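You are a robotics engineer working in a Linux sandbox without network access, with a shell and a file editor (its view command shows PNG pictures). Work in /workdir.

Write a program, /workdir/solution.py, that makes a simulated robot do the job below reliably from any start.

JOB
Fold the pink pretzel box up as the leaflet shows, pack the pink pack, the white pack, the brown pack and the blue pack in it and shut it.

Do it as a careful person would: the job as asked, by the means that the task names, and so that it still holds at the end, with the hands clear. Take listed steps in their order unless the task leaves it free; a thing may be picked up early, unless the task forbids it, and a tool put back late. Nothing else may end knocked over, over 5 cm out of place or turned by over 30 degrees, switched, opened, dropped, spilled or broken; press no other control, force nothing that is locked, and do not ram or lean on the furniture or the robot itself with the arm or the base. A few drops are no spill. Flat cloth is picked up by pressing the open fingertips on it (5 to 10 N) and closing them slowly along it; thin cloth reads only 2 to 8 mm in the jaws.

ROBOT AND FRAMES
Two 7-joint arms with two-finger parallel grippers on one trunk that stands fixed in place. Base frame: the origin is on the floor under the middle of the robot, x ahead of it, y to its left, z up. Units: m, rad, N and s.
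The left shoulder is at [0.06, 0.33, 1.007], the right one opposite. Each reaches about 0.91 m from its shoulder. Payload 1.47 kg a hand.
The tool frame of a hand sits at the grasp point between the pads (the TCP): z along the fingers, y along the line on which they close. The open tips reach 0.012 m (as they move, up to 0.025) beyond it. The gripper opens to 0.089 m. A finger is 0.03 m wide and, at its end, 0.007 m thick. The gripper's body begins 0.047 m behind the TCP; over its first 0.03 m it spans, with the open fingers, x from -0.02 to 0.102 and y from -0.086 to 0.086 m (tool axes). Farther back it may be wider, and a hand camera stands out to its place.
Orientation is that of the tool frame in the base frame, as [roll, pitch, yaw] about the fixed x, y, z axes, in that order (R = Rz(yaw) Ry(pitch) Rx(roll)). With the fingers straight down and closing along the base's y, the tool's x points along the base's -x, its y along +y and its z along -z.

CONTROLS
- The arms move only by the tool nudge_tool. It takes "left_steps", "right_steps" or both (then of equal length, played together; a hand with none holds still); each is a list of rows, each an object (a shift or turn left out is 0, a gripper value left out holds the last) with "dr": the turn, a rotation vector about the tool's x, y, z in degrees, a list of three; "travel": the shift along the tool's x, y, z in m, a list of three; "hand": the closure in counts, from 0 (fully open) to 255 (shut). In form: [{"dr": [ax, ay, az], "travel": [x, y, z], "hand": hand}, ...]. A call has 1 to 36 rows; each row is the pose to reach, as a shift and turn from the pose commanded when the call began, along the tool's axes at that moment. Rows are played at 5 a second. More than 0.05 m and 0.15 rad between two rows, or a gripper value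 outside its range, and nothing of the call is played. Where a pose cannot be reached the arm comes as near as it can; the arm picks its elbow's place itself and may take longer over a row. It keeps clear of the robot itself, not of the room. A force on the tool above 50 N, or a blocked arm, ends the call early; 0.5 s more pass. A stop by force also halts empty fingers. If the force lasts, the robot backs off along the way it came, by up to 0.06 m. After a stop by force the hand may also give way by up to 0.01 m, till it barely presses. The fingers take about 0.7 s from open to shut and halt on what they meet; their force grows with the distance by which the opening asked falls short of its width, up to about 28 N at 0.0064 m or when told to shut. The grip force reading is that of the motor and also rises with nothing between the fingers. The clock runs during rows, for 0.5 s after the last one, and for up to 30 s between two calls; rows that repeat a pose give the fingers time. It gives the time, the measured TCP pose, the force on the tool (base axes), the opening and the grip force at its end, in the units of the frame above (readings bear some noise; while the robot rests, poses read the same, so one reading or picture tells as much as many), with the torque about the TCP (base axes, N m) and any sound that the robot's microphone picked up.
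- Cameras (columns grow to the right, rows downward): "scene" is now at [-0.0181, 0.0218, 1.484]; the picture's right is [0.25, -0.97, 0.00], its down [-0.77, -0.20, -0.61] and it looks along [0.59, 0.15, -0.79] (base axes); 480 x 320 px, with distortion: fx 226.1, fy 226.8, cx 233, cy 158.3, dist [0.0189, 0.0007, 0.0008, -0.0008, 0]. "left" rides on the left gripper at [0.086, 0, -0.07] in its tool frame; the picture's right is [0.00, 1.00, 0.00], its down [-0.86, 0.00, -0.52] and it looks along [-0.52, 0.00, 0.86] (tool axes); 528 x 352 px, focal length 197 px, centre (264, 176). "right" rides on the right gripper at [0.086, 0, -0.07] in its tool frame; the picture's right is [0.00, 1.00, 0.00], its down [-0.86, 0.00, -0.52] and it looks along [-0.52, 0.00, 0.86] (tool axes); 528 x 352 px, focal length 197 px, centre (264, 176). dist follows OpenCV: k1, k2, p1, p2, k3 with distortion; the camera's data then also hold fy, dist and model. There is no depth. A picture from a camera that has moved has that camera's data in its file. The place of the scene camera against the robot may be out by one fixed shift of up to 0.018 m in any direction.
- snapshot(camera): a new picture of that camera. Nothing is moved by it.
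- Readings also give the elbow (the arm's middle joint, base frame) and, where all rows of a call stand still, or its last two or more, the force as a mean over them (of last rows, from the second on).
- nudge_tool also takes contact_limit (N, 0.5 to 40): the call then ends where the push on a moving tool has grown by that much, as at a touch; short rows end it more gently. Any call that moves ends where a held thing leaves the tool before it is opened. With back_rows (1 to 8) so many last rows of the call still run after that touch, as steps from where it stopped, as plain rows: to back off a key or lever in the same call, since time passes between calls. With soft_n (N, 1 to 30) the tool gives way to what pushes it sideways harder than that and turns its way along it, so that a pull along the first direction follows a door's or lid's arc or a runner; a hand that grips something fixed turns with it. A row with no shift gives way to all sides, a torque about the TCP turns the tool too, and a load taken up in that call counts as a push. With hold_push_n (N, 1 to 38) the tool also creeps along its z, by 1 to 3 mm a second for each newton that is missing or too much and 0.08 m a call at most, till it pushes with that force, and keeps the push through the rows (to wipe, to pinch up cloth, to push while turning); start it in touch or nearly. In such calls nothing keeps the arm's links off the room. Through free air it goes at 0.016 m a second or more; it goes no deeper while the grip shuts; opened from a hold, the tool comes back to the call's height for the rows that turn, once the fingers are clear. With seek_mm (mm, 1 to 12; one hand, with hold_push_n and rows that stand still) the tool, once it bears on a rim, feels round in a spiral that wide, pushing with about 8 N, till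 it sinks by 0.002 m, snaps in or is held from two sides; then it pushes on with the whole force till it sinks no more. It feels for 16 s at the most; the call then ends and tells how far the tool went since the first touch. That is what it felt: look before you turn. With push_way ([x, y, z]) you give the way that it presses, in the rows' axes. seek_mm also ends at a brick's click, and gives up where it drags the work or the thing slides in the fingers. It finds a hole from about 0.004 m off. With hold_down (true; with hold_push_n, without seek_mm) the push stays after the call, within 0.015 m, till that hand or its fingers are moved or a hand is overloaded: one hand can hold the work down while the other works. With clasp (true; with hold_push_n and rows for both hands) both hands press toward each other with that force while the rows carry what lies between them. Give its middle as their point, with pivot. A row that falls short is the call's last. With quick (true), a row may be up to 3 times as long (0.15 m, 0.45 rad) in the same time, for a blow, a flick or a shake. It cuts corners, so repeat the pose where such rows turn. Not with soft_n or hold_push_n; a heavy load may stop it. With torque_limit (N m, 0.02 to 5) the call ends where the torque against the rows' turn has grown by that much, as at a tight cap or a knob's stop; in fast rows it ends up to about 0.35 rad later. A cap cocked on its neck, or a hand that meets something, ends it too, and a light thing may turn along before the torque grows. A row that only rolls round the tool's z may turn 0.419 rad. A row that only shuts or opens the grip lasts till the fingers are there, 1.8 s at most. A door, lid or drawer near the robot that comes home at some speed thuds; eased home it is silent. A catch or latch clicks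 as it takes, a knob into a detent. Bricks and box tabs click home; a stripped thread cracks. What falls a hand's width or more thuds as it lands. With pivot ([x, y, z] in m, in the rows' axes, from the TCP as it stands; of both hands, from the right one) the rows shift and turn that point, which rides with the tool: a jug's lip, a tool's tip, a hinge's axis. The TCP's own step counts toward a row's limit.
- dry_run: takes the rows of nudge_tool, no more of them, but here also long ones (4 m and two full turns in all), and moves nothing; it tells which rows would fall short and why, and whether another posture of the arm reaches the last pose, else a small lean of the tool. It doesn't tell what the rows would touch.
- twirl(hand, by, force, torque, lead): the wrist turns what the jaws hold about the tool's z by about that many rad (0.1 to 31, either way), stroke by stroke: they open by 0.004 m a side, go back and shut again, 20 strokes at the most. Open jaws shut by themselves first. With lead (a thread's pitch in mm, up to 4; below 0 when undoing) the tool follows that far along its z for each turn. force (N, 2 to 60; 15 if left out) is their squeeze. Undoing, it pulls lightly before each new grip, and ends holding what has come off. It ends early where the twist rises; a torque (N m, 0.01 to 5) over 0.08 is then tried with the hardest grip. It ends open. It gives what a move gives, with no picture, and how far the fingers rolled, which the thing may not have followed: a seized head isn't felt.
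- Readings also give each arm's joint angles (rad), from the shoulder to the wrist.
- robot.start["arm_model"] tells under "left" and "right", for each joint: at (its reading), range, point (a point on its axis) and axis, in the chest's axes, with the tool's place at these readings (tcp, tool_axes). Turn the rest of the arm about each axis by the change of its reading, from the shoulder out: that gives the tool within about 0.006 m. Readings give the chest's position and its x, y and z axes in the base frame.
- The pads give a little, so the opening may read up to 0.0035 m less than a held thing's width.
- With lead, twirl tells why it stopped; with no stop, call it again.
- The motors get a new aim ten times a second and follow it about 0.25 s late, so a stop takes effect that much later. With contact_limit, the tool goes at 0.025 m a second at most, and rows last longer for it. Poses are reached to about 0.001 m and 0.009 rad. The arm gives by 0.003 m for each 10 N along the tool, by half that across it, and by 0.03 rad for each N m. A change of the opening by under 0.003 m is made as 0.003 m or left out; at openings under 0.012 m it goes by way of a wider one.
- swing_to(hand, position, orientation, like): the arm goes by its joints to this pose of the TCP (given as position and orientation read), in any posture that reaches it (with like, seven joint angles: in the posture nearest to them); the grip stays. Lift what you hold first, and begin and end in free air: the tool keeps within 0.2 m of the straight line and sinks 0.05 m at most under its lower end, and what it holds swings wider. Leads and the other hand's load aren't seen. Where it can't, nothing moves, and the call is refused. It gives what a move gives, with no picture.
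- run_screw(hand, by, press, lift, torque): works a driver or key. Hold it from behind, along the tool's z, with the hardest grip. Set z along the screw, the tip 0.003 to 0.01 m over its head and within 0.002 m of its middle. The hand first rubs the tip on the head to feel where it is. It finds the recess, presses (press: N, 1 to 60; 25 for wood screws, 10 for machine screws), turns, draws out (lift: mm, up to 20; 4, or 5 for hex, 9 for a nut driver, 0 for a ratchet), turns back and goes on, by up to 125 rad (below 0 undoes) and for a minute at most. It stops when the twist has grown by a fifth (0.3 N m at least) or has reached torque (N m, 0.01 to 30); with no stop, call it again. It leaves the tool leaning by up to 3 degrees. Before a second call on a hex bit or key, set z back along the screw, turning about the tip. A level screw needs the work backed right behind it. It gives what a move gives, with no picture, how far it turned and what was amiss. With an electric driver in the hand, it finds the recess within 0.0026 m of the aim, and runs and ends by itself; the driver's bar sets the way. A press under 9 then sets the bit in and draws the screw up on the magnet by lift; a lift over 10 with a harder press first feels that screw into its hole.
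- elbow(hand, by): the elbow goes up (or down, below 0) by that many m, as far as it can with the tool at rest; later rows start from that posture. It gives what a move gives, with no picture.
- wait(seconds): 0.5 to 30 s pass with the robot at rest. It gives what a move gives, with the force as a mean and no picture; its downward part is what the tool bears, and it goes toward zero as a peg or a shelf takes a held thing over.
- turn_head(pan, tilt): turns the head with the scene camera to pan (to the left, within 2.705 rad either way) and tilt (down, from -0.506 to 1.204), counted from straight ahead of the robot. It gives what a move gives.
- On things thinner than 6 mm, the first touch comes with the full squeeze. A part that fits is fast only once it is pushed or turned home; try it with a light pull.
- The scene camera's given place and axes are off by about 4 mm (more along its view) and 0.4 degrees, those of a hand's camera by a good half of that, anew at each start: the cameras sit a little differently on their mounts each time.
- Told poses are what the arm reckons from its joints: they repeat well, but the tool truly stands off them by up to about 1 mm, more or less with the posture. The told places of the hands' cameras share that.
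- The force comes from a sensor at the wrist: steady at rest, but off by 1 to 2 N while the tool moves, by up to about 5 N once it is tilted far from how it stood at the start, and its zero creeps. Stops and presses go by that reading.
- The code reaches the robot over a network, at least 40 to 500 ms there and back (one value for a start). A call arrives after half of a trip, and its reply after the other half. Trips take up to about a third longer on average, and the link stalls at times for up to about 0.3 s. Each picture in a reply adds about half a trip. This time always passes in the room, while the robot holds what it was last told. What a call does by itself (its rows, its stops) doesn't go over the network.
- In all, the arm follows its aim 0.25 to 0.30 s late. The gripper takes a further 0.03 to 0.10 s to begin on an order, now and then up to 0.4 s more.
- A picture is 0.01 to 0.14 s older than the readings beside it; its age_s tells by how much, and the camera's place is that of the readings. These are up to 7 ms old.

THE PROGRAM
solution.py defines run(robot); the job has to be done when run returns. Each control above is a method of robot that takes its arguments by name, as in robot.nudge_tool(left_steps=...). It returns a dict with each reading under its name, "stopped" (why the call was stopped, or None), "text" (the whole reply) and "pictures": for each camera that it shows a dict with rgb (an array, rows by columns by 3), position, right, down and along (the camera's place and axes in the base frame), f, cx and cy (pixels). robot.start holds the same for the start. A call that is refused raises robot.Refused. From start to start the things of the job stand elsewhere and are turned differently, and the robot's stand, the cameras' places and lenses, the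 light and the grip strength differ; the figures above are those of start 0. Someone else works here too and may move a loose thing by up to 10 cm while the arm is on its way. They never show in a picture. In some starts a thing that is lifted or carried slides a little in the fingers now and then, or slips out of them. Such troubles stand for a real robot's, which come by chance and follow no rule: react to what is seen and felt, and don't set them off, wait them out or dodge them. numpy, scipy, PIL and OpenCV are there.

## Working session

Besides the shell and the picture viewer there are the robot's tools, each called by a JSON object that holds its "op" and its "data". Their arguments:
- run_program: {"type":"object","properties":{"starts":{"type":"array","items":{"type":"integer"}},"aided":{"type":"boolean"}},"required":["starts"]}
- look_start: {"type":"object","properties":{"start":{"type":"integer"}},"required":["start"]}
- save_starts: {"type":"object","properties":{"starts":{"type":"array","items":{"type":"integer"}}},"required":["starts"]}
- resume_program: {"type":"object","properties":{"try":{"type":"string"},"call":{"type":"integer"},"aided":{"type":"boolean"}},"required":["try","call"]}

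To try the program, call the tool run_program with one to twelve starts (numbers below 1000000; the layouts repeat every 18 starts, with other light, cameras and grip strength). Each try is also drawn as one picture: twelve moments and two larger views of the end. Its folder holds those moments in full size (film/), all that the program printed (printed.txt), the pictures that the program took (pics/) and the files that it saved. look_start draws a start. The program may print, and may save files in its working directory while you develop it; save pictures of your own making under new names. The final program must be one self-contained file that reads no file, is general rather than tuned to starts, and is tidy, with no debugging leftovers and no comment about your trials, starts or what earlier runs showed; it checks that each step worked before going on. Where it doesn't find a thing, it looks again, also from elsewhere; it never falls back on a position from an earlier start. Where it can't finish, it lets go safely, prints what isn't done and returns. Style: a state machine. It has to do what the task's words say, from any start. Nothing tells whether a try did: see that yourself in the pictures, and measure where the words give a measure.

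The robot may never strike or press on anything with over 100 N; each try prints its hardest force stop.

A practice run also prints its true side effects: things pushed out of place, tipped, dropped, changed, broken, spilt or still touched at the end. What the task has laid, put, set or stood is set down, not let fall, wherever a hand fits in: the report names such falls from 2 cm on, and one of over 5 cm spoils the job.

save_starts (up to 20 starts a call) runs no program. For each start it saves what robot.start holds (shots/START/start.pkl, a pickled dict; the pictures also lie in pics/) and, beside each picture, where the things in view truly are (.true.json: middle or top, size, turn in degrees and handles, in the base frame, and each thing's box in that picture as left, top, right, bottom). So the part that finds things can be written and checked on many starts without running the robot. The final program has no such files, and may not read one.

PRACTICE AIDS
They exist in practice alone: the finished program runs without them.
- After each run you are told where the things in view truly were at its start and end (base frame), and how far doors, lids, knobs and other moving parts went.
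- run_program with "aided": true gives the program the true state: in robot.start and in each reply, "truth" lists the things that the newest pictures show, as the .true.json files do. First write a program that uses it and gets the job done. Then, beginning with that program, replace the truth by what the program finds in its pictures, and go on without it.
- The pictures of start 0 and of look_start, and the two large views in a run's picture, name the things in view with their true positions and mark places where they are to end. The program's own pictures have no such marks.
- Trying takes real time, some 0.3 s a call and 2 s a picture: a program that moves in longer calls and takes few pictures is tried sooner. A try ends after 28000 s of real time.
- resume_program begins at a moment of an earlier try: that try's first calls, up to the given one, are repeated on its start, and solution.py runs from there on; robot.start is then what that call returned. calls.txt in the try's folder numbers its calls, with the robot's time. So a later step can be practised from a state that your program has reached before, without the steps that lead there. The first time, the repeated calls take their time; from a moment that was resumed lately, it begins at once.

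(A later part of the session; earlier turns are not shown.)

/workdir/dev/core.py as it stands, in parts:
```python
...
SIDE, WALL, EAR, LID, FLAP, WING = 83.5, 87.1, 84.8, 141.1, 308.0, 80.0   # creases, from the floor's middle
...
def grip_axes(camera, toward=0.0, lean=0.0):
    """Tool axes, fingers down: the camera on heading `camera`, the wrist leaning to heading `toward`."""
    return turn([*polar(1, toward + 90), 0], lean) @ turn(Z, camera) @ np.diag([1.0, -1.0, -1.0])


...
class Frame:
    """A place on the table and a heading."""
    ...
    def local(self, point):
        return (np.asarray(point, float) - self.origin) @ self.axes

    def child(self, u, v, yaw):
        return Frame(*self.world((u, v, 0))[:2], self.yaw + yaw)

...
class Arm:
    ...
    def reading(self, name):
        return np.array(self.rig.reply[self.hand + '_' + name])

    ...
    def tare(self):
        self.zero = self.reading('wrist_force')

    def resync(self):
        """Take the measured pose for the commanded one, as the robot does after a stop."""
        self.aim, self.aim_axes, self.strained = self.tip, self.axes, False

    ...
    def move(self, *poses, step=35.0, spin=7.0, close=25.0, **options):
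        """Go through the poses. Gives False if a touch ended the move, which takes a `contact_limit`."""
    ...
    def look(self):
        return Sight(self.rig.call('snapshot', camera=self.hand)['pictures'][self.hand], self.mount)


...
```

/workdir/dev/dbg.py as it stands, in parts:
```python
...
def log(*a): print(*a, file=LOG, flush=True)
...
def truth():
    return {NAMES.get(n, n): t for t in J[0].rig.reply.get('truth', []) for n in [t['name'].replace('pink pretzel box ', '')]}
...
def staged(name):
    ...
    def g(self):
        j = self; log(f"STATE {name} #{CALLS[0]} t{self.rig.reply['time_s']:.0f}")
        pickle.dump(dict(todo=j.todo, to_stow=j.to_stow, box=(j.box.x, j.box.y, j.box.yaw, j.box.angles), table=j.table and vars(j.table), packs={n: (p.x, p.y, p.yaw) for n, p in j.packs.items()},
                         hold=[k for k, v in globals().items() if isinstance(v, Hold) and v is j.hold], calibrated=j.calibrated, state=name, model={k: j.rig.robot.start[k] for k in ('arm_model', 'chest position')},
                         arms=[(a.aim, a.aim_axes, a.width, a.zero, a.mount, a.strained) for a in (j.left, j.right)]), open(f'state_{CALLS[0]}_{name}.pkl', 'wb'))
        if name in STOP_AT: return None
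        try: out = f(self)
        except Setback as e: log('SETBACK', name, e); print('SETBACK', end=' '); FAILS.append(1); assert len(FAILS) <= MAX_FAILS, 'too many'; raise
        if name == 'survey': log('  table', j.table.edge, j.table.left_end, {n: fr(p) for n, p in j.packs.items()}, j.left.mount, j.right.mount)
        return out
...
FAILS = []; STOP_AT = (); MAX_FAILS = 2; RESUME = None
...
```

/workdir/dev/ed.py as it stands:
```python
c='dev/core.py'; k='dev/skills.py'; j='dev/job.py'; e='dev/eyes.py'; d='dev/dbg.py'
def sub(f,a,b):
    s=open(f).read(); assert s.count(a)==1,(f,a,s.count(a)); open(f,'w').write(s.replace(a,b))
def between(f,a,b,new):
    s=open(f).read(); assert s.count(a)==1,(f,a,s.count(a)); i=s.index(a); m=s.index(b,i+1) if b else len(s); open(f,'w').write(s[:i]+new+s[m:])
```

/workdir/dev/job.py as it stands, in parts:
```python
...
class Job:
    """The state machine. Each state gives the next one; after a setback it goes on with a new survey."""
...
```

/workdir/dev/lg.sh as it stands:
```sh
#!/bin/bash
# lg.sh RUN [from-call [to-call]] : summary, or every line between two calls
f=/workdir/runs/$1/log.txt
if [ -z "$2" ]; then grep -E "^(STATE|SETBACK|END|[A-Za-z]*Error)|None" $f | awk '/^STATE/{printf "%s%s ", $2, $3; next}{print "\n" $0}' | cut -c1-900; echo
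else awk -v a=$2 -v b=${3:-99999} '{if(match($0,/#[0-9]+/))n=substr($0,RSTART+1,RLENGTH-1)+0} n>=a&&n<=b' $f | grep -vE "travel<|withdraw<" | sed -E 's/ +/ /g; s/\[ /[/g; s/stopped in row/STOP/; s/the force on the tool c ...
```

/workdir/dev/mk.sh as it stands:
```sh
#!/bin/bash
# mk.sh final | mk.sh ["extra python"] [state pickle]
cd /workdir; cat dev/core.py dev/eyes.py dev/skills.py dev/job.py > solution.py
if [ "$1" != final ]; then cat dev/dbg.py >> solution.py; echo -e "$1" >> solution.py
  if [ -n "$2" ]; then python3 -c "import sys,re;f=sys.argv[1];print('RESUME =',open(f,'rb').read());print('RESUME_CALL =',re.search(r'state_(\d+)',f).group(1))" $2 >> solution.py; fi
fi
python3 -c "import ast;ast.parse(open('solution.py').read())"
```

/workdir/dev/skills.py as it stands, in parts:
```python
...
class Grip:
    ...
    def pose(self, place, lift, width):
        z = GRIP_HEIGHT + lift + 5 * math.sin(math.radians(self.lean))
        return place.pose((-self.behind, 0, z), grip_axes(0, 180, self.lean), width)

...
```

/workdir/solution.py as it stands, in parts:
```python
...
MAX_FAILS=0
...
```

```bash
cd /workdir; python3 - <<'E'
exec(open('dev/ed.py').read())
sub(d,"log('SETBACK', name, e); print('SETBACK', end=' '); FAILS.append(1); assert len(FAILS) <= MAX_FAILS, 'too many'; raise","""
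            log('SETBACK', name, e); FAILS.append(1)
            if len(FAILS) > MAX_FAILS: print('ABORT', name, e); return None
            raise""")
E
dev/lg.sh 050_start7 158 | grep -v "settle_on\|straighten" | cut -c1-170
```

```text
STATE raise_front #158 t257
 #159 t259 r scoop<raise_front_wall [-63.6 -166.9 109.6] F[-0.5 -0. -0.2] w0.0 nbe=84 fbe=83 ns=62 fs=61 nfe=83 ffe=82 
 #161 t262 r lower<scoop [-64.4 -165. 5.1] F[0. -0.1 -0.1] w88.7 
 #162 t263 r scoop<raise_front_wall [-63.7 -154.6 5.1] F[0.7 -1.6 0. ] w88.7 
 #163 t268 r scoop<raise_front_wall [-64.1 -22.6 92.8] F[-0.4 -0.9 0.5] w88.7 iw=7 nfe=105 wt=7 fw=97 ffe=105 
 #164 t271 r raise_front_wall<raise_front [-63.9 -153.2 130.2] F[-0. -0.2 -0.1] w88.7 iw=1 wt=1 nfe=83 fw=45 ffe=82 
 #165 t273 r stand_by<raise_front [9.3 -190. 163.9] F[0. -0.1 -0.1] w88.7 
 READ [0] front wall 44.0 45.2
 FIT [0] [437 83 -14.5] [115, 115] err [-0.6 -0.4] -0.1 fw=47(45) wt=1(1) fs=62(61) fbe=84(83) ffe=84(82) ns=66(62) nbe=76(84) nfe=84(83) 
STATE lock_front #166 t273
 #167 t276 r square_sides<lock_front [9.7 -189.6 176.9] F[0.1 -0.1 -0.1] w0.0 
 #179 t291 r stand_by<square_sides [10.2 -189.6 165.3] F[0.2 0.1 0.1] w0.0 
 #183 t297 l stand_by<unpin [9.7 290.7 165. ] F[0.8 0.6 -0.1] w0.0 
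 #185 t299 r stand_by<pin [10.6 -190.3 165.1] F[-0.1 -0.1 0. ] w0.0 
 FIT [3] [437 83 -14.5] [131, 131] err [0.1 -0.4] -0.5 fw=46(44) wt=-0(1) fs=74 fbe=84 ffe=84(82) ns=76 nbe=85 nfe=84(83) 
 #187 t302 l pin<square_sides [-0.2 87.5 109.6] F[0.3 0.8 -0.2] w0.0 
 FIT [4] [437 83 -14.5] [132, 132] err [-0.2 0.2] 0.1 fw=46(44) wt=-1(1) fs=75(73) fbe=84(83) ffe=84(82) ns=76(75) nbe=86(84) nfe=84 
 #190 t305 l apply<pin [0.1 87.4 74.3] F[-0.1 0.6 -0.1] w88.4 
 #191 t306 l lower<apply [0.6 87.7 59.8] F[-0. 0.4 2.8] w88.7 
 FIT [5] [439 82 -14.6] [177, 177] err [-0.4 -0.3] -0.3 fw=46 wt=-1(1) fs=88(92) fbe=84(82) ffe=84 ns=94(92) nbe=87(83) nfe=84 
 #198 t317 r roll_inner_wall<lock_front [-0.6 -209.7 110.5] F[-0.1 0.1 0. ] w0.0 
 #200 t319 r roll_inner_wall<lock_front [-0.6 -162. 45. ] F[-0.2 -0.1 -0.2] w0.0 ffe=89 
 #201 t325 r roll_inner_wall<lock_front [0.2 -84.2 20.4] F[0.2 1.6 1.5] w6.5 wt=72 iw=108 fw=90 
 #202 t331 r roll_inner_wall<lock_front [0.2 -84.3 19.9] F[0.7 0.2 2.7] w6.5 
 #203 t333 r roll_inner_wall<lock_front [0.6 -84.2 12. ] F[0.3 -1.6 8.1] w6.5 
 #204 t334 r roll_inner_wall<lock_front [-0.5 -84.4 14.7] F[0.3 1.1 -0.1] w25.9 iw=102 wt=64 
 #205 t336 r roll_inner_wall<lock_front [-0.1 -84.9 84.9] F[0. -0.1 0.1] w25.9 iw=64 wt=41 fw=49 
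 #206 t336 r press_tabs<lock_front [-0.3 -85.1 74. ] F[0. 0. 0.2] w0.0 
 #207 t338 r press_tabs<lock_front [0.3 -85.1 60.1] F[-0. 0.1 0.3] w0.0 iw=70 wt=44 
 #208 t340 r press<press_tabs [-0.1 -84.5 55.2] F[-2.2 -3.2 8.7] w0.0 iw=73 
 #209 t342 r press<press_tabs [0.1 -84. 54.9] F[-5. -7.7 20.1] w0.0 
 #210 t344 r press<press_tabs [0.3 -83.4 54.9] F[-7.8 -10.9 29.9] w0.0 
 #211 t347 r press<press_tabs [0.7 -82.7 54.9] F[-9.8 -13.7 37.6] w0.0 
 #214 t351 r press_tabs<lock_front [44.8 -85. 74.6] F[-0.3 0.2 -0.3] w0.0 
 #215 t352 r press_tabs<lock_front [44.6 -85.3 59.8] F[0. -0.1 0.3] w0.0 iw=70 wt=44 
 #216 t354 r press<press_tabs [44.8 -84.7 55. ] F[-2.7 -4. 9.9] w0.0 iw=73 
 #217 t357 r press<press_tabs [45.1 -84.1 54.7] F[-6.2 -7.3 20.6] w0.0 
 #218 t359 r press<press_tabs [45.7 -83.7 54.6] F[-9.5 -11.7 30.3] w0.0 
 #219 t361 r press<press_tabs [45.9 -83.1 54.6] F[-10.7 -13.3 38.5] w0.0 
 #222 t365 r press_tabs<lock_front [-45.7 -85.5 74.4] F[0.2 -0.4 -0.4] w0.0 
 #223 t367 r press_tabs<lock_front [-45.9 -85.2 60. ] F[-0. 0.1 1. ] w0.0 iw=70 wt=44 
 #224 t369 r press<press_tabs [-45.9 -84.5 55.5] F[-1.7 -2.3 10.1] w0.0 iw=73 
 #225 t371 r press<press_tabs [-45.8 -84.2 55.2] F[-3.6 -6.3 19. ] w0.0 
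 #226 t373 r press<press_tabs [-45.7 -83.7 54.8] F[-5.6 -10.6 29.1] w0.0 
 #227 t376 r press<press_tabs [-45.6 -83.1 54.8] F[-7.6 -13. 37.1] w0.0 
 #231 t382 r stand_by<lock_front [9.3 -189.2 165.2] F[-0.1 0.3 0.5] w0.0 
SETBACK lock_front the tabs did not click home
Traceback (most recent call last):
 File "solution.py", line 1427, in g
 try: out = f(self)
 ~^^^^^^
 File "solution.py", line 1294, in lock_front
 require(self.rig.clicks >= 2, 'the tabs did not click home')
 ~~~~~~~^^^^^^^^^^^^^^^^^^^^^^^^^^^^^^^^^^^^^^^^^^^^^^^^^^^^^
 File "solution.py", line 28, in require
 raise Setback(otherwise)
<run_path>.Setback: the tabs did not click home

During handling of the above exception, another exception occurred:

Traceback (most recent call last):
 File "solution.py", line 1448, in run
 try: j.run()
 ~~~~~^^
 File "solution.py", line 989, in run
 state = state()
 File "solution.py", line 1428, in g
 except Setback as e: log('SETBACK', name, e); print('SETBACK', end=' '); FAILS.append(1); assert len(FAILS) <= MAX_FAILS, 'too many'; raise
 ^^^^^^^^^^^^^^^^^^^^^^^
AssertionError: too many

END 381.6 ['lock_front', 'raise_back', 'fold_wings', 'fill', 'shut']
```

```bash
cd /workdir; for r in 029 030 031 032; do echo == $r; cat runs/${r}_start7/printed.txt | cut -c1-160 | tail -22; sed -n '/^def run/,$p' runs/${r}_start7/solution.py | tail -28; done 2>&1 | head -170
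```

```text
== 029
  File "solution.py", line 390, in run
    let_go(L); rep('free')
    ~~~~~~^^^
  File "solution.py", line 218, in let_go
    arm.move((tip, arm.aim_axes, arm.width), (tip + Z * 25, arm.aim_axes, arm.width), step=6)
    ~~~~~~~~^^^^^^^^^^^^^^^^^^^^^^^^^^^^^^^^^^^^^^^^^^^^^^^^^^^^^^^^^^^^^^^^^^^^^^^^^^^^^^^^^
  File "solution.py", line 153, in move
    stopped = self.rig.call('nudge_tool', **{self.hand + '_steps': self.rows(batch)}, **options)['stopped']
              ~~~~~~~~~~~~~^^^^^^^^^^^^^^^^^^^^^^^^^^^^^^^^^^^^^^^^^^^^^^^^^^^^^^^^^^^^^^^^^^^^^
  File "solution.py", line 366, in counted
    rig.calls += 1; return call(*a, **k)
                           ~~~~^^^^^^^^^
  File "solution.py", line 192, in call
    self.reply = {**self.reply, **getattr(self.robot, control)(**arguments)}
                                  ~~~~~~~~~~~~~~~~~~~~~~~~~~~~^^^^^^^^^^^^^
           ~~~~~~~~~~~~^^
Refused: -7 is not a number from 0 to 255
def run(robot):
    rig,L,R=begin(robot)
    B=boxf(); rep('start')
    H=boxf().child(0,-87.1,-90)
    for state in ((90, 250, 36, 8), (90, 260, 36, 3), (90, 266, 36, 0), (90, 270, 36, 0)):
        R.move(straddle(H, 90, *state), step=8, close=6); rep('roll',R)
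    print(H.local(R.tip))
    R.move(R.shifted(0*Z,3)); rep('pinch',R); print(R.reading('grasp_force'))
    R.move(R.shifted(0*Z,26)); rep('open',R)
    R.move(R.shifted(Z*70)); rep('up',R)
    L.aim=L.aim-Z*10
    let_go(L); rep('free')
    snap('right','a'); snap('left','b'); snap('scene','c'); rep('end')
    print([ (n,t['now']) for n,t in truth().items() if 'now' in t])
== 030
start #1 t204 [458 57 5.9] wt=77 iw=96 fw=90 rfe=90 lfe=90 lbe=85 rbe=84 rs=91 ls=92  
shut #2 t206 [458 57 5.7] wt=73 iw=107 F[0.7 4.6 1.2] w6.5 
    [89.8, 73.0, 107.3] [-2.3 -0.2 20.2] 13.6 [0.458, 0.057, 0.741]
wait #3 t208 [458 57 5.7]  F[0.3 4.5 1.2] w6.5 
    [89.8, 73.0, 107.3] [-2.3 -0.2 20.2] 12.8 [0.458, 0.057, 0.741]
low #7 t210 [458 57 5.7] iw=101 F[-0.1  0.6  0.8] w20.0 
    [89.4, 73.1, 100.7] [-1.3 -0.4  5.4] 0.0 [0.458, 0.057, 0.741]
shut #8 t212 [458 57 5.9] iw=107 F[ 0.3  4.1 -0.1] w6.5 
    [89.8, 73.1, 107.2] [-2.3 -0.7  5.5] 21.8 [0.458, 0.057, 0.741]
wait #9 t214 [458 57 5.9]  F[-0.5  4.   0.2] w6.5 
    [89.8, 73.0, 107.3] [-2.2 -0.7  5.5] 21.6 [0.458, 0.057, 0.741]
open #10 t215 [458 57 5.9] iw=100 wt=71 F[0.3 0.9 0.3] w25.6 
    [89.3, 71.4, 100.1] [ 0.2 -0.5  4.9] 0.4 [0.458, 0.057, 0.741]
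up #11 t216 [458 56 5.5 tilt 1] iw=63 wt=45 fw=51 F[-0.2 -0.3 -0.2] w25.6 
    [51.4, 44.6, 62.8] [ 0.3 -0.6 84.2] 0.0 [0.458, 0.056, 0.743]
def run(robot):
    rig,L,R=begin(robot)
    B=boxf(); rep('start')
    H=boxf().child(0,-87.1,-90)
    A=lambda: print('   ',[truth()[n]['now'] for n in ('front wall','wall top','inner wall')], H.local(R.tip), R.reading('grasp_force'), truth()['pink pretzel box']['centre'])
    at=lambda r,z,w: H.pose((r,0,z),grip_axes(90),w)
    R.move(at(-2.4,20,0)); rep('shut',R); A()
    rig.call('wait',seconds=1.5); rep('wait',R); A()
    snap('right','a'); snap('left','b')
    R.move(at(-4,20,20)); R.move(at(-4,6,20)); rep('low',R); A()
    R.move(at(-2.4,6,0)); rep('shut',R); A()
    rig.call('wait',seconds=1.5); rep('wait',R); A()
    R.move(at(-2.4,6,26)); rep('open',R); A()
    R.move(R.shifted(Z*80)); rep('up',R); A()
    snap('right','c')
== 031
start #1 t208 [458 57 5.7] wt=73 iw=107 fw=90 lbe=85 rbe=84 rs=92 ls=92  
down #2 t209 [458 57 5.7]  F[-3.4  2.5  8.1] w6.5 
    [89.8, 73.0, 107.3] [-2.5  0.  20.2] 13.7 [0.458, 0.057, 0.741]
down #3 t210 [458 57 5.7]  F[-5.4  2.6 13. ] w6.5 
    [89.8, 73.1, 107.1] [-2.5  0.  20.2] 13.2 [0.458, 0.057, 0.741]
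down #4 t210 [458 57 5.7]  F[-4.7  1.9 16.2] w6.5 
    [89.8, 73.7, 106.6] [-2.4  0.7 18.7] 13.5 [0.458, 0.057, 0.741]
down #5 t211 [458 57 5.7]  F[-3.8  1.6 16.1] w6.5 
    [89.8, 74.4, 105.9] [-2.4  1.4 15.7] 13.3 [0.458, 0.057, 0.741]
open #6 t213 [458 57 5.7 tilt 1] iw=104 wt=75 F[-0.1 -0.1 -0.1] w25.9 
    [89.7, 74.8, 104.3] [ 0.2 -0.2 12.7] 0.1 [0.458, 0.057, 0.742]
up #7 t214 [458 57 5.7 tilt 1]  F[-0.1  0.1 -0.2] w25.9 
    [89.7, 74.8, 104.3] [ 0.2  0.4 92.8] 0.1 [0.458, 0.057, 0.742]
def run(robot):
    rig,L,R=begin(robot)
    B=boxf(); rep('start')
    H=boxf().child(0,-87.1,-90)
    A=lambda: print('   ',[truth()[n]['now'] for n in ('front wall','wall top','inner wall')], H.local(R.tip), R.reading('grasp_force'), truth()['pink pretzel box']['centre'])
    at=lambda r,z,w: H.pose((r,0,z),grip_axes(90),w)
    R.width=0; R.resync(); R.strained=True
    for z in (17,14,11,8):
        R.move(at(-2.4,z,0),step=3); rep('down',R); A()
    R.move(at(-2.4,14,26)); rep('open',R); A()
    R.move(R.shifted(Z*80)); rep('up',R); A()
    snap('right','c')
== 032
start #1 t208 [458 57 5.7] wt=73 iw=107 fw=90 lbe=85 rbe=84 rs=92 ls=92  
down #2 t209 [458 57 5.7]  F[-5.3  2.6 13.1] w6.5 
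    [89.8, 73.2, 107.1] [-2.5  0.  20.2] 13.7 []
down #3 t210 [458 57 5.7]  F[-5.2  1.8 16.9] w6.5 
    [89.8, 74.0, 106.3] [-2.5  1.6 16.2] 14.1 []
loose #4 t212 [458 57 5.9]  F[-0.5  2.7  1.5] w10.1 
    [89.8, 73.8, 106.4] [-0.3 -0.4  7.2] 0.9 []
open #5 t214 [458 57 5.9] iw=105 F[-0.1  0.   0.1] w25.9 
    [89.7, 73.8, 105.3] [-0.  -0.3 12.9] 0.1 []
press #9 t219 [458 57 5.9]  F[-3.1 -1.9  7.5] w0.0 
    [89.7, 74.0, 105.0] [ 0.3 -0.  55.9] 17.0 []
press #10 t221 [458 57 5.7]  F[-7.4 -4.6 17.1] w0.0 
    [89.7, 74.5, 104.6] [ 0.   0.1 55.5] 17.7 []
press #11 t223 [458 57 5.5] wt=88 iw=92 F[-11.9  -6.2  27.9] w0.0 heard: click, click
    [90.5, 87.7, 91.6] [-1.2  0.1 55. ] 17.2 ['heard: click, click']
up #12 t225 [458 57 5.5]  F[-0.3 -0.1 -0.5] w0.0 
    [90.4, 87.7, 91.6] [ 0.4 -0.4 69.8] 16.9 []
{'name': 'pink pretzel box inner wall', 'centre': [0.466, -0.024, 0.77], 'handles': [[0.466, -0.024, 0.751]], 'moves': 'turns', 'axis': [-1.0, -0.1, 0.0], 'pivo
def run(robot):
    rig,L,R=begin(robot)
    B=boxf(); rep('start')
    H=boxf().child(0,-87.1,-90)
    def A():
        t=rig.reply['text']; 
        print('   ',[truth()[n]['now'] for n in ('front wall','wall top','inner wall')], H.local(R.tip), R.reading('grasp_force'), [l for l in t.split('\n') if not re.match('(left|right|chest|head|time)',l)])
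    at=lambda r,z,w: H.pose((r,0,z),grip_axes(90),w)
    R.width=0; R.resync(); R.strained=True
    for z in (14,8):
        R.move(at(-2.4,z,0),step=3); rep('down',R); A()
    R.move(at(-2.4,8,9)); rep('loose',R); A()
    R.move(at(-2.4,14,26)); rep('open',R); A()
    R.move(R.shifted(Z*70)); R.move(at(-2.4,70,0)); R.move(at(-2.4,59,0),step=4); R.tare()
    for f in (8,16,28):
        R.press(f,-Z); rep('press',R); A()
    R.move(at(-2.4,70,0),step=5); rep('up',R); A()
    print(truth()['inner wall'], list(rig.reply))
```

```bash
cd /workdir; cat > /tmp/x.py <<'E'
def lock_front(self):
    R = self.right; R.width = 0; R.resync(); R.strained = True; R.zero = np.zeros(3); self.left.resync()
    hinge = Frame(439, 82, -14.6).child(0, -WALL, -90); pinch = lambda z, w: hinge.pose((-2.4, 0, z), grip_axes(90), w)
    R.look(); R.tare()
    def A(tag): T = truth(); print(tag, [T[n]['now'] for n in ('front wall', 'wall top', 'inner wall') if n in T], hinge.local(R.tip), R.force @ hinge.axes, R.reading('grasp_force'), round(R.opening, 1), self.rig.clicks)
    A('start')
    R.move(pinch(30, 16), close=20); A('open')
    R.move(pinch(30, 0), pinch(30, 0)); A('shut')
    for z in (26, 22, 18, 14, 10, 6): R.move(pinch(z, 0), step=3); A(z)
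    R.move(pinch(6, 9)); A('loose'); R.move(pinch(14, 26)); A('open'); R.move(pinch(85, 26)); A('up')
Job.lock_front = lock_front
E
dev/mk.sh "$(cat /tmp/x.py)" runs/050_start7/state_166_lock_front.pkl; sed -n '40,50p' runs/050_start7/calls.txt; head -3 runs/050_start7/calls.txt; tail -1 runs/050_start7/calls.txt
```

```text
40 60.2 s swing_to
41 60.2 s snapshot
42 61.3 s swing_to
43 62.5 s nudge_tool
44 63.8 s nudge_tool
45 64.8 s nudge_tool
46 67.5 s swing_to
47 68.7 s nudge_tool
48 70.0 s nudge_tool
49 72.1 s nudge_tool
50 74.3 s nudge_tool
1 3.6 s swing_to
2 5.0 s nudge_tool
3 8.9 s swing_to
232 381.7 s snapshot
```

{"op": "resume_program", "data": {"try": "050_start7", "call": 202, "aided": true}}

```text
start 7: the program ran to its end; ended at 343 s after 12 calls; force stops 0; side effects: wb box right back ear is still touched; wb box left back ear is still touched; picture: runs/051_start7/film.png
truly, at the start (base frame, m): pink pretzel box middle [0.465, 0.055, 0.741], turned 6.0 degrees; pink pack middle [0.476, -0.217, 0.75], turned -96.0 degrees; pink pretzel box inside top [0.465, 0.056, 0.742], turned 6.0 degrees; white pack middle [0.384, -0.176, 0.75], turned 12.0 degrees; brown pack middle [0.593, -0.194, 0.75], turned 177.0 degrees; blue pack middle [0.692, -0.148, 0.75], turned -115.0 degrees; pink pretzel box left side middle [0.355, 0.044, 0.741], turned to -0.0 degrees (shut 90.0, open 0.0); pink pretzel box left front ear middle [0.366, -0.069, 0.741], turned to 0.0 degrees (shut 90.0, open 0.0); pink pretzel box left back ear middle [0.344, 0.157, 0.741], turned to 0.0 degrees (shut 90.0, open 0.0); pink pretzel box front wall middle [0.476, -0.059, 0.741], turned to -0.0 degrees (shut 90.0, open 0.0); pink pretzel box back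 wall middle [0.454, 0.168, 0.741], turned to -0.0 degrees (shut 90.0, open 0.0); pink pretzel box wall top middle [0.479, -0.088, 0.741], turned to -0.0 degrees (shut 90.0, open 0.0); pink pretzel box inner wall middle [0.481, -0.117, 0.741], turned to -0.0 degrees (shut 90.0, open 0.0); pink pretzel box right side middle [0.575, 0.065, 0.741], turned to 0.0 degrees (shut 90.0, open 0.0); pink pretzel box right front ear middle [0.586, -0.048, 0.741], turned to -0.0 degrees (shut 90.0, open 0.0); pink pretzel box right back ear middle [0.564, 0.178, 0.741], turned to 0.0 degrees (shut 90.0, open 0.0)
truly, at the end (base frame, m): pink pretzel box middle [0.439, 0.081, 0.742], turned -15.0 degrees; pink pack middle [0.476, -0.217, 0.75], turned -96.0 degrees; pink pretzel box inside top [0.44, 0.083, 0.743], turned -15.0 degrees; white pack middle [0.395, -0.336, 0.75], turned -90.0 degrees; brown pack middle [0.595, -0.28, 0.75], turned -179.0 degrees; pink pretzel box inner wall middle [0.415, -0.013, 0.799], turned to 66.7 degrees (shut 90.0, open 0.0); pink pretzel box left back ear middle [0.409, 0.181, 0.767], turned to 83.2 degrees (shut 90.0, open 0.0); pink pretzel box back wall middle [0.468, 0.192, 0.741], turned to 0.6 degrees (shut 90.0, open 0.0); pink pretzel box right back ear middle [0.514, 0.154, 0.767], turned to 82.1 degrees (shut 90.0, open 0.0); pink pretzel box wall top middle [0.409, -0.037, 0.786], turned to 41.4 degrees (shut 90.0, open 0.0); pink pretzel box front wall middle [0.413, -0.02, 0.763], turned to 49.2 degrees (shut 90.0, open 0.0); pink pretzel box right front ear middle [0.47, -0.014, 0.769], turned to 88.9 degrees (shut 90.0, open 0.0); pink pretzel box left front ear middle [0.366, 0.013, 0.769], turned to 89.6 degrees (shut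 90.0, open 0.0); pink pretzel box left side middle [0.359, 0.103, 0.769], turned to 91.5 degrees (shut 90.0, open 0.0); pink pretzel box right side middle [0.519, 0.061, 0.769], turned to 91.5 degrees (shut 90.0, open 0.0); pink pretzel box lid middle [0.496, 0.299, 0.741], turned to -0.0 degrees (shut 90.0, open 0.0)
truly, parts that move: pink pretzel box left side turns from 90 (shut) to 0 (open) degrees: -0 at the start, -0 to 91.5 on the way, 91.5 at the end; pink pretzel box left front ear turns from 90 (shut) to 0 (open) degrees: 0 at the start, 0 to 104.7 on the way, 89.6 at the end; pink pretzel box left back ear turns from 90 (shut) to 0 (open) degrees: 0 at the start, 0 to 84 on the way, 83.2 at the end; pink pretzel box front wall turns from 90 (shut) to 0 (open) degrees: -0 at the start, -0 to 96.7 on the way, 49.2 at the end; pink pretzel box back wall turns from 90 (shut) to 0 (open) degrees: -0 at the start, -0 to 0.7 on the way, 0.6 at the end; pink pretzel box wall top turns from 90 (shut) to 0 (open) degrees: -0 at the start, -0 to 72.5 on the way, 41.4 at the end; pink pretzel box inner wall turns from 90 (shut) to 0 (open) degrees: -0 at the start, -0 to 113 on the way, 66.7 at the end; pink pretzel box right side turns from 90 (shut) to 0 (open) degrees: 0 at the start, 0 to 91.5 on the way, 91.5 at the end
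start [89.9, 72.5, 107.7] [-3.  -0.1 20.4] [0. 0. 0.] 6.0 6.5 0
open [89.4, 66.3, 104.8] [-2.  -0.9 29.2] [-2.  -0.4 -3.4] 0.9 16.4 0
shut [90.0, 67.2, 112.8] [-2.4 -0.8 29.3] [-2.8 -1.8 -2.8] 21.9 6.5 0
26 [90.0, 67.1, 113.0] [-2.3 -0.9 27.9] [-1.1 -3.   0.9] 21.7 6.5 0
22 [90.0, 67.1, 113.0] [-2.3 -0.9 27.8] [ 2.  -3.4  8.9] 22.3 6.5 0
18 [90.1, 67.1, 113.0] [-2.5 -0.8 27.8] [ 5.6 -5.9 17.7] 22.0 6.5 0
14 [90.2, 67.7, 112.4] [-2.4 -0.5 26.7] [ 8.3 -7.6 23.9] 22.1 6.5 0
10 [90.3, 68.8, 111.3] [-2.6  0.6 22.2] [ 8.1 -6.9 23.5] 21.8 6.5 0
6 [90.2, 69.6, 110.6] [-2.6  1.2 18.8] [ 8.  -6.  23.9] 21.7 6.5 0
loose [89.9, 68.2, 111.0] [-1.6 -0.3  6. ] [-0.8 -0.4 -2.4] 0.1 9.2 0
open [89.2, 62.5, 105.1] [-1.5 -0.9 13.8] [-1.  -0.6 -3.1] 0.6 26.5 0
up [49.2, 41.4, 66.7] [-1.4  0.2 84.9] [ 0.2 -0.8 -2.6] 0.1 25.9 0
Not done: the inner wall is not in its slots, the back wall is not up, the wings and the flap are not in, not every pack is in the box, the lid is not shut.
```

```bash
cd /workdir; for r in 027 028 029; do echo == $r; grep -E "^(roll|pinch|open|up|start)" runs/${r}_start7/printed.txt | cut -c1-130 | tail -16; done; sed -n 1,60p dev/sim.py | cut -c1-200
```

```text
== 027
start #1 t153 [463 55 5.5] iw=4 lbe=83 rbe=83 wt=28 ls=62 rs=62 rfe=84 fw=14 lfe=82  
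roll #20 t186 [458 57 5.5]  F[-0.1 -0.1 -0.2] w0.0 
roll #21 t188 [458 57 5.5]  F[-0.2  0.  -0.2] w0.0 
roll #22 t190 [458 57 5.7]  F[-0.1  0.  -0.3] w0.0 
roll #23 t191 [458 57 5.7]  F[-0.3 -0.1 -0.1] w29.5 
roll #24 t193 [458 57 5.7]  F[-0.1 -0.3  0. ] w46.4 
roll #25 t194 [458 57 5.7]  F[-0.2  0.  -0.1] w49.1 
roll #26 t195 [458 57 5.7]  F[-0.1 -0.2 -0.1] w49.1 
roll #27 t196 [458 57 5.9]  F[-0.1 -0.2 -0.2] w39.2 
roll #28 t197 [458 57 5.9]  F[ 0.   0.1 -0.1] w24.5 
roll #29 t198 [458 57 5.9]  F[-0.1  0.  -0.4] w13.7 
roll #30 t199 [458 57 5.9]  F[ 0.1 -0.2 -0.2] w5.9 
roll #31 t200 [458 57 5.9]  F[-0.1  0.   0. ] w22.0 
roll #32 t202 [458 57 5.9]  F[-0.1  0.   0.1] w22.0 
== 028
start #1 t183 [458 57 5.7] rbe=84 lbe=85 rs=92 ls=92 iw=4 wt=28 rfe=84  
roll #3 t188 [458 57 5.7] iw=6 wt=35 lfe=82 F[-0.1 -0.5  0.4] w0.0 
roll #4 t190 [458 57 5.7 tilt 4] iw=10 wt=49 bw=4 rbe=87 lbe=88 fw=10 F[-0.2 -0.8 -0.6] w0.0 
roll #5 t192 [458 57 5.9 tilt 5] iw=11 wt=56 bw=6 lbe=90 rbe=89 fw=25 lfe=84 ls=89 rs=90 F[-0.6 -1.7 -0.3] w0.0 
roll #6 t193 [458 57 5.7 tilt 4] wt=48 iw=10 bw=4 fw=63 rfe=89 lfe=89 ls=92 rs=92 F[ 0.5 -1.1  0.2] w30.4 
roll #7 t195 [458 57 5.7 tilt 2] wt=46 fw=86 F[-0.4 -0.8  0.6] w46.1 
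roll #8 t196 [458 57 5.7 tilt 1] wt=64 iw=13 fw=90 bw=1 F[-0.4 -1.1  1.3] w49.1 
roll #9 t197 [458 57 5.9] wt=76 iw=23 lbe=86 rbe=85 F[ 0.6 -0.2  1.8] w49.1 
roll #10 t198 [458 57 5.9] wt=78 iw=46 F[-0.8  0.6  1.4] w39.2 
roll #11 t200 [458 57 5.9] iw=70 F[0.3 1.2 0.4] w26.8 stopped in row 3 (right hand): the held thing left the tool; the commanded p
== 029
start #1 t200 [458 57 5.9] wt=79 iw=70 fw=90 lfe=90 rfe=90 lbe=85 rbe=84 ls=92 rs=91  
roll #2 t201 [458 57 5.9] iw=81 F[0.4 1.4 0. ] w19.6 
roll #3 t202 [458 57 5.9] iw=91 F[-0.   0.9  0.2] w12.4 
roll #4 t203 [458 57 5.9] iw=93 F[-0.4  4.2  1.5] w11.5 
roll #5 t204 [458 57 5.9] wt=77 iw=96 F[0.1 4.6 1.3] w10.8 
pinch #6 t205 [458 57 5.9] iw=98 F[0.  4.1 1.4] w10.1 
open #7 t206 [458 57 5.9] wt=71 iw=93 F[-0.5  0.9  0.7] w25.9 
up #8 t208 [458 56 5.9 tilt 1] iw=54 wt=45 fw=51 F[-0.1  0.   0.1] w25.9 
"""own rough offline model: blank + two floating grippers, with the robot's API"""
import math, pickle, numpy as np, mujoco, cv2
from scipy.spatial.transform import Rotation as Rot
from scipy.spatial import ConvexHull
T=0.0008
def mir(P,s): return [(s*u,v) for u,v in P]
def rect(w,a,b): return [(-w,a),(w,a),(w,b),(-w,b)]
PAN={'floor':(None,(0,0),None,rect(83,-86.6,86.6),0)}
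for n,s in (('left',-1),('right',1)):
    PAN[n+' side']=('floor',(s*83.5,0),(0,-s,0),mir([(84,-84.3),(137.5,-84.3),(137.5,84.3),(84,84.3)],s),.168)
    for m,t in (('front',-1),('back',1)):
        PAN[f'{n} {m} ear']=(n+' side',(s*110,t*84.8),(t,0,0),[(s*u,t*v) for u,v in ((85.5,85.3),(134.5,85.3),(134.5,126),(124,143.5),(85.5,143.5))],.05)
PAN['front wall']=('floor',(0,-87.1),(-1,0,0),rect(83.5,-140.8,-87.6),.167)
PAN['wall top']=('front wall',(0,-141.1),(-1,0,0),rect(79,-145.6,-141.3),.158)
PAN['inner wall']=('wall top',(0,-145.8),(-1,0,0),rect(79,-199,-146.1),.158)
PAN['back wall']=('floor',(0,87.1),(1,0,0),rect(83.5,87.6,140.8),.167)
PAN['lid']=('back wall',(0,141.1),(1,0,0),rect(79.6,141.5,307.6),.16)
for n,s in (('left',-1),('right',1)):
    PAN[n+' lid wing']=('lid',(s*80,220),(0,-s,0),mir([(80.4,147.5),(90,150),(100,157),(114,175),(125.5,198),(125.5,285),(80.4,301)],s),.153)
PAN['lid flap']=('lid',(0,308),(1,0,0),[(-75,308.4),(75,308.4),(65,353),(-65,353)],.15)
def f(a): return ' '.join('%.6g'%x for x in np.ravel(a))
def build(box,packs,edge,mu_f,mu_p,mu_c,mu_t):
    meshes=[]
    def mesh(V,**kw):
        meshes.append(f'<mesh name="m{len(meshes)}" vertex="{f(V)}"/>')
        return f'<geom type="mesh" mesh="m{len(meshes)-1}" '+' '.join(f'{k}="{v}"' for k,v in kw.items())+'/>'
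    def panel(n):
        par,piv,ax,P,L=PAN[n]; piv=np.array(piv)/1e3; P=np.array(P)/1e3-piv
        at=f'density="280" friction="{mu_c}" contype="1" conaffinity="7" rgba="1 .65 .72 1"'
        if len(P)==4 and n!='lid flap':
            g=f'<geom type="box" pos="{f(P.mean(0))} 0" size="{f(np.ptp(P,axis=0)/2)} {T}" {at}/>'
        else: g=mesh([(u,v,z) for u,v in P for z in (-T,T)])[:-2]+at+'/>'
        kids=''.join(panel(k) for k in PAN if PAN[k][0]==n)
        if par is None:
            return f'<body name="{n}" pos="{box[0]} {box[1]} {0.74+T}" euler="0 0 {math.radians(box[2])}"><freejoint/>{g}{kids}</body>'
        return f'<body name="{n}" pos="{f(piv-np.array(PAN[par][1])/1e3)} 0"><joint name="{n}" axis="{f(ax)}" stiffness="{1.5*L}" damping="{.015*L}" armature="1e-5" frictionloss="1e-4" solreffriction=
    def hand(h,bit):
        at=dict(contype=bit,conaffinity=1+(6-bit),friction=mu_f,priority=1,mass=0.001,rgba='.25 .25 .25 1'); wh=dict(at,rgba='.85 .85 .9 1',friction=.5)
        def prism(P,x0,x1,a): return mesh([(x,y/1e3,z/1e3) for y,z in P for x in (x0/1e3,x1/1e3)],**a)
        def cyl(r,z0,z1): return mesh([(r*math.cos(a),r*math.sin(a),z) for a in np.arange(12)*math.pi/6 for z in (z0,z1)],**wh)
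        s=f'<body name="{h}m" mocap="true"/><body name="{h}" gravcomp="1"><freejoint name="{h}"/><inertial pos="0 0 0" mass=".2" diaginertia=".005 .005 .005"/>'
        s+=prism([(-38,-77),(38,-77),(30,-47),(-30,-47)],-20,20,wh)+prism([(-50,-77),(50,-77),(40,-120),(-40,-120)],-30,30,wh)+cyl(.04,-.1,-.2)+cyl(.05,-.2,-.3)
        s+=prism([(-14,-90),(14,-90),(14,-62),(-14,-62)],70,102,at)+prism([(-10,-135),(10,-135),(10,-85),(-10,-85)],35,90,at)
        for k in (1,-1):
            m=lambda P:[(k*y,z) for y,z in P]
            fin=lambda P:m([(y-26,59.5-hh) for y,hh in P])
            I='<inertial pos="0 0 0" mass=".02" diaginertia="1e-5 1e-5 1e-5"/>'
            pad=f'<geom type="box" pos="0 {k*(-.026+.00235)} {.0595-.0185}" size=".015 .00235 .0185" '+' '.join(f'{a}="{v}"' for a,v in at.items())+'/>'+f'<geom type="box" pos="0 {k*(-.026+.0009)} {.0
            s+=f'<body gravcomp="1" pos="0 {k*.035} {.0591-.1486}">{I}<joint name="{h}d{k}" axis="{k} 0 0" armature=".01" damping=".5"/>'+prism(m([(-5,-6),(30,2),(44,25),(42,48),(30,46)]),-8,8,at)
            s+=f'<body gravcomp="1" pos="0 {k*.035465} .042039">{I}<joint name="{h}f{k}" axis="{-k} 0 0" armature=".01"/>{pad}'
            s+=prism(fin([(2,1.2),(6.7,1.2),(6.7,30),(2,30)]),-14.8,14.8,at)+prism(fin([(2,7.5),(13.3,7.5),(13.3,30),(18.6,46),(2,46)]),-14,14,at)+prism(fin([(4,40),(18.6,46),(33,58),(30,66),(4,52)]),
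            s+=f'<body gravcomp="1" pos="0 {k*.02} {.0741-.1486}">{I}<joint name="{h}i{k}" axis="{k} 0 0" armature=".01"/>'+prism(m([(-4,3),(4,-3),(40,39),(31,45)]),-16,16,at)+'</body>'
        eq=f'<weld body1="{h}m" body2="{h}" relpose="0 0 0 1 0 0 0" solref="0.02 1" solimp=".9 .9 .001"/>'+''.join(f'<joint joint1="{h}{j}" joint2="{h}d1" solref=".003 1"/>' for j in ('d-1','f1','f-1'
        return s+'</body>',eq,f'<position joint="{h}d1" kp="40" kv="1" forcerange="-2.8 2.8"/>'
    H=[hand('left',2),hand('right',4)]
    body=panel('floor')+''.join(f'<body name="{n} pack" pos="{x} {y} {z+.0105}" euler="0 0 {math.radians(a)}"><freejoint/><geom type="box" size=".026 .037 .0105" mass=".03" contype="1" conaffinity="7"
    return f'''<mujoco><compiler angle="radian"/><option timestep="0.001" integrator="implicitfast" cone="elliptic" impratio="10" noslip_iterations="2"/>
<default><geom solref=".004 1" solimp=".95 .99 .001"/></default><asset>{''.join(meshes)}</asset><worldbody>
<geom name="table" type="box" pos="{edge+.4} 0 .72" size=".4 .8 .02" friction="{mu_t}" contype="1" conaffinity="7" rgba=".8 .65 .4 1"/>{body}{H[0][0]}{H[1][0]}</worldbody>
<equality>{H[0][1]}{H[1][1]}{''.join(f'<joint name="lock {n}" joint1="{n}" polycoef="1.5708 0 0 0 0" active="false" solref=".004 1"/>' for n in ('front wall','wall top','inner wall'))}</equality><actu
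```

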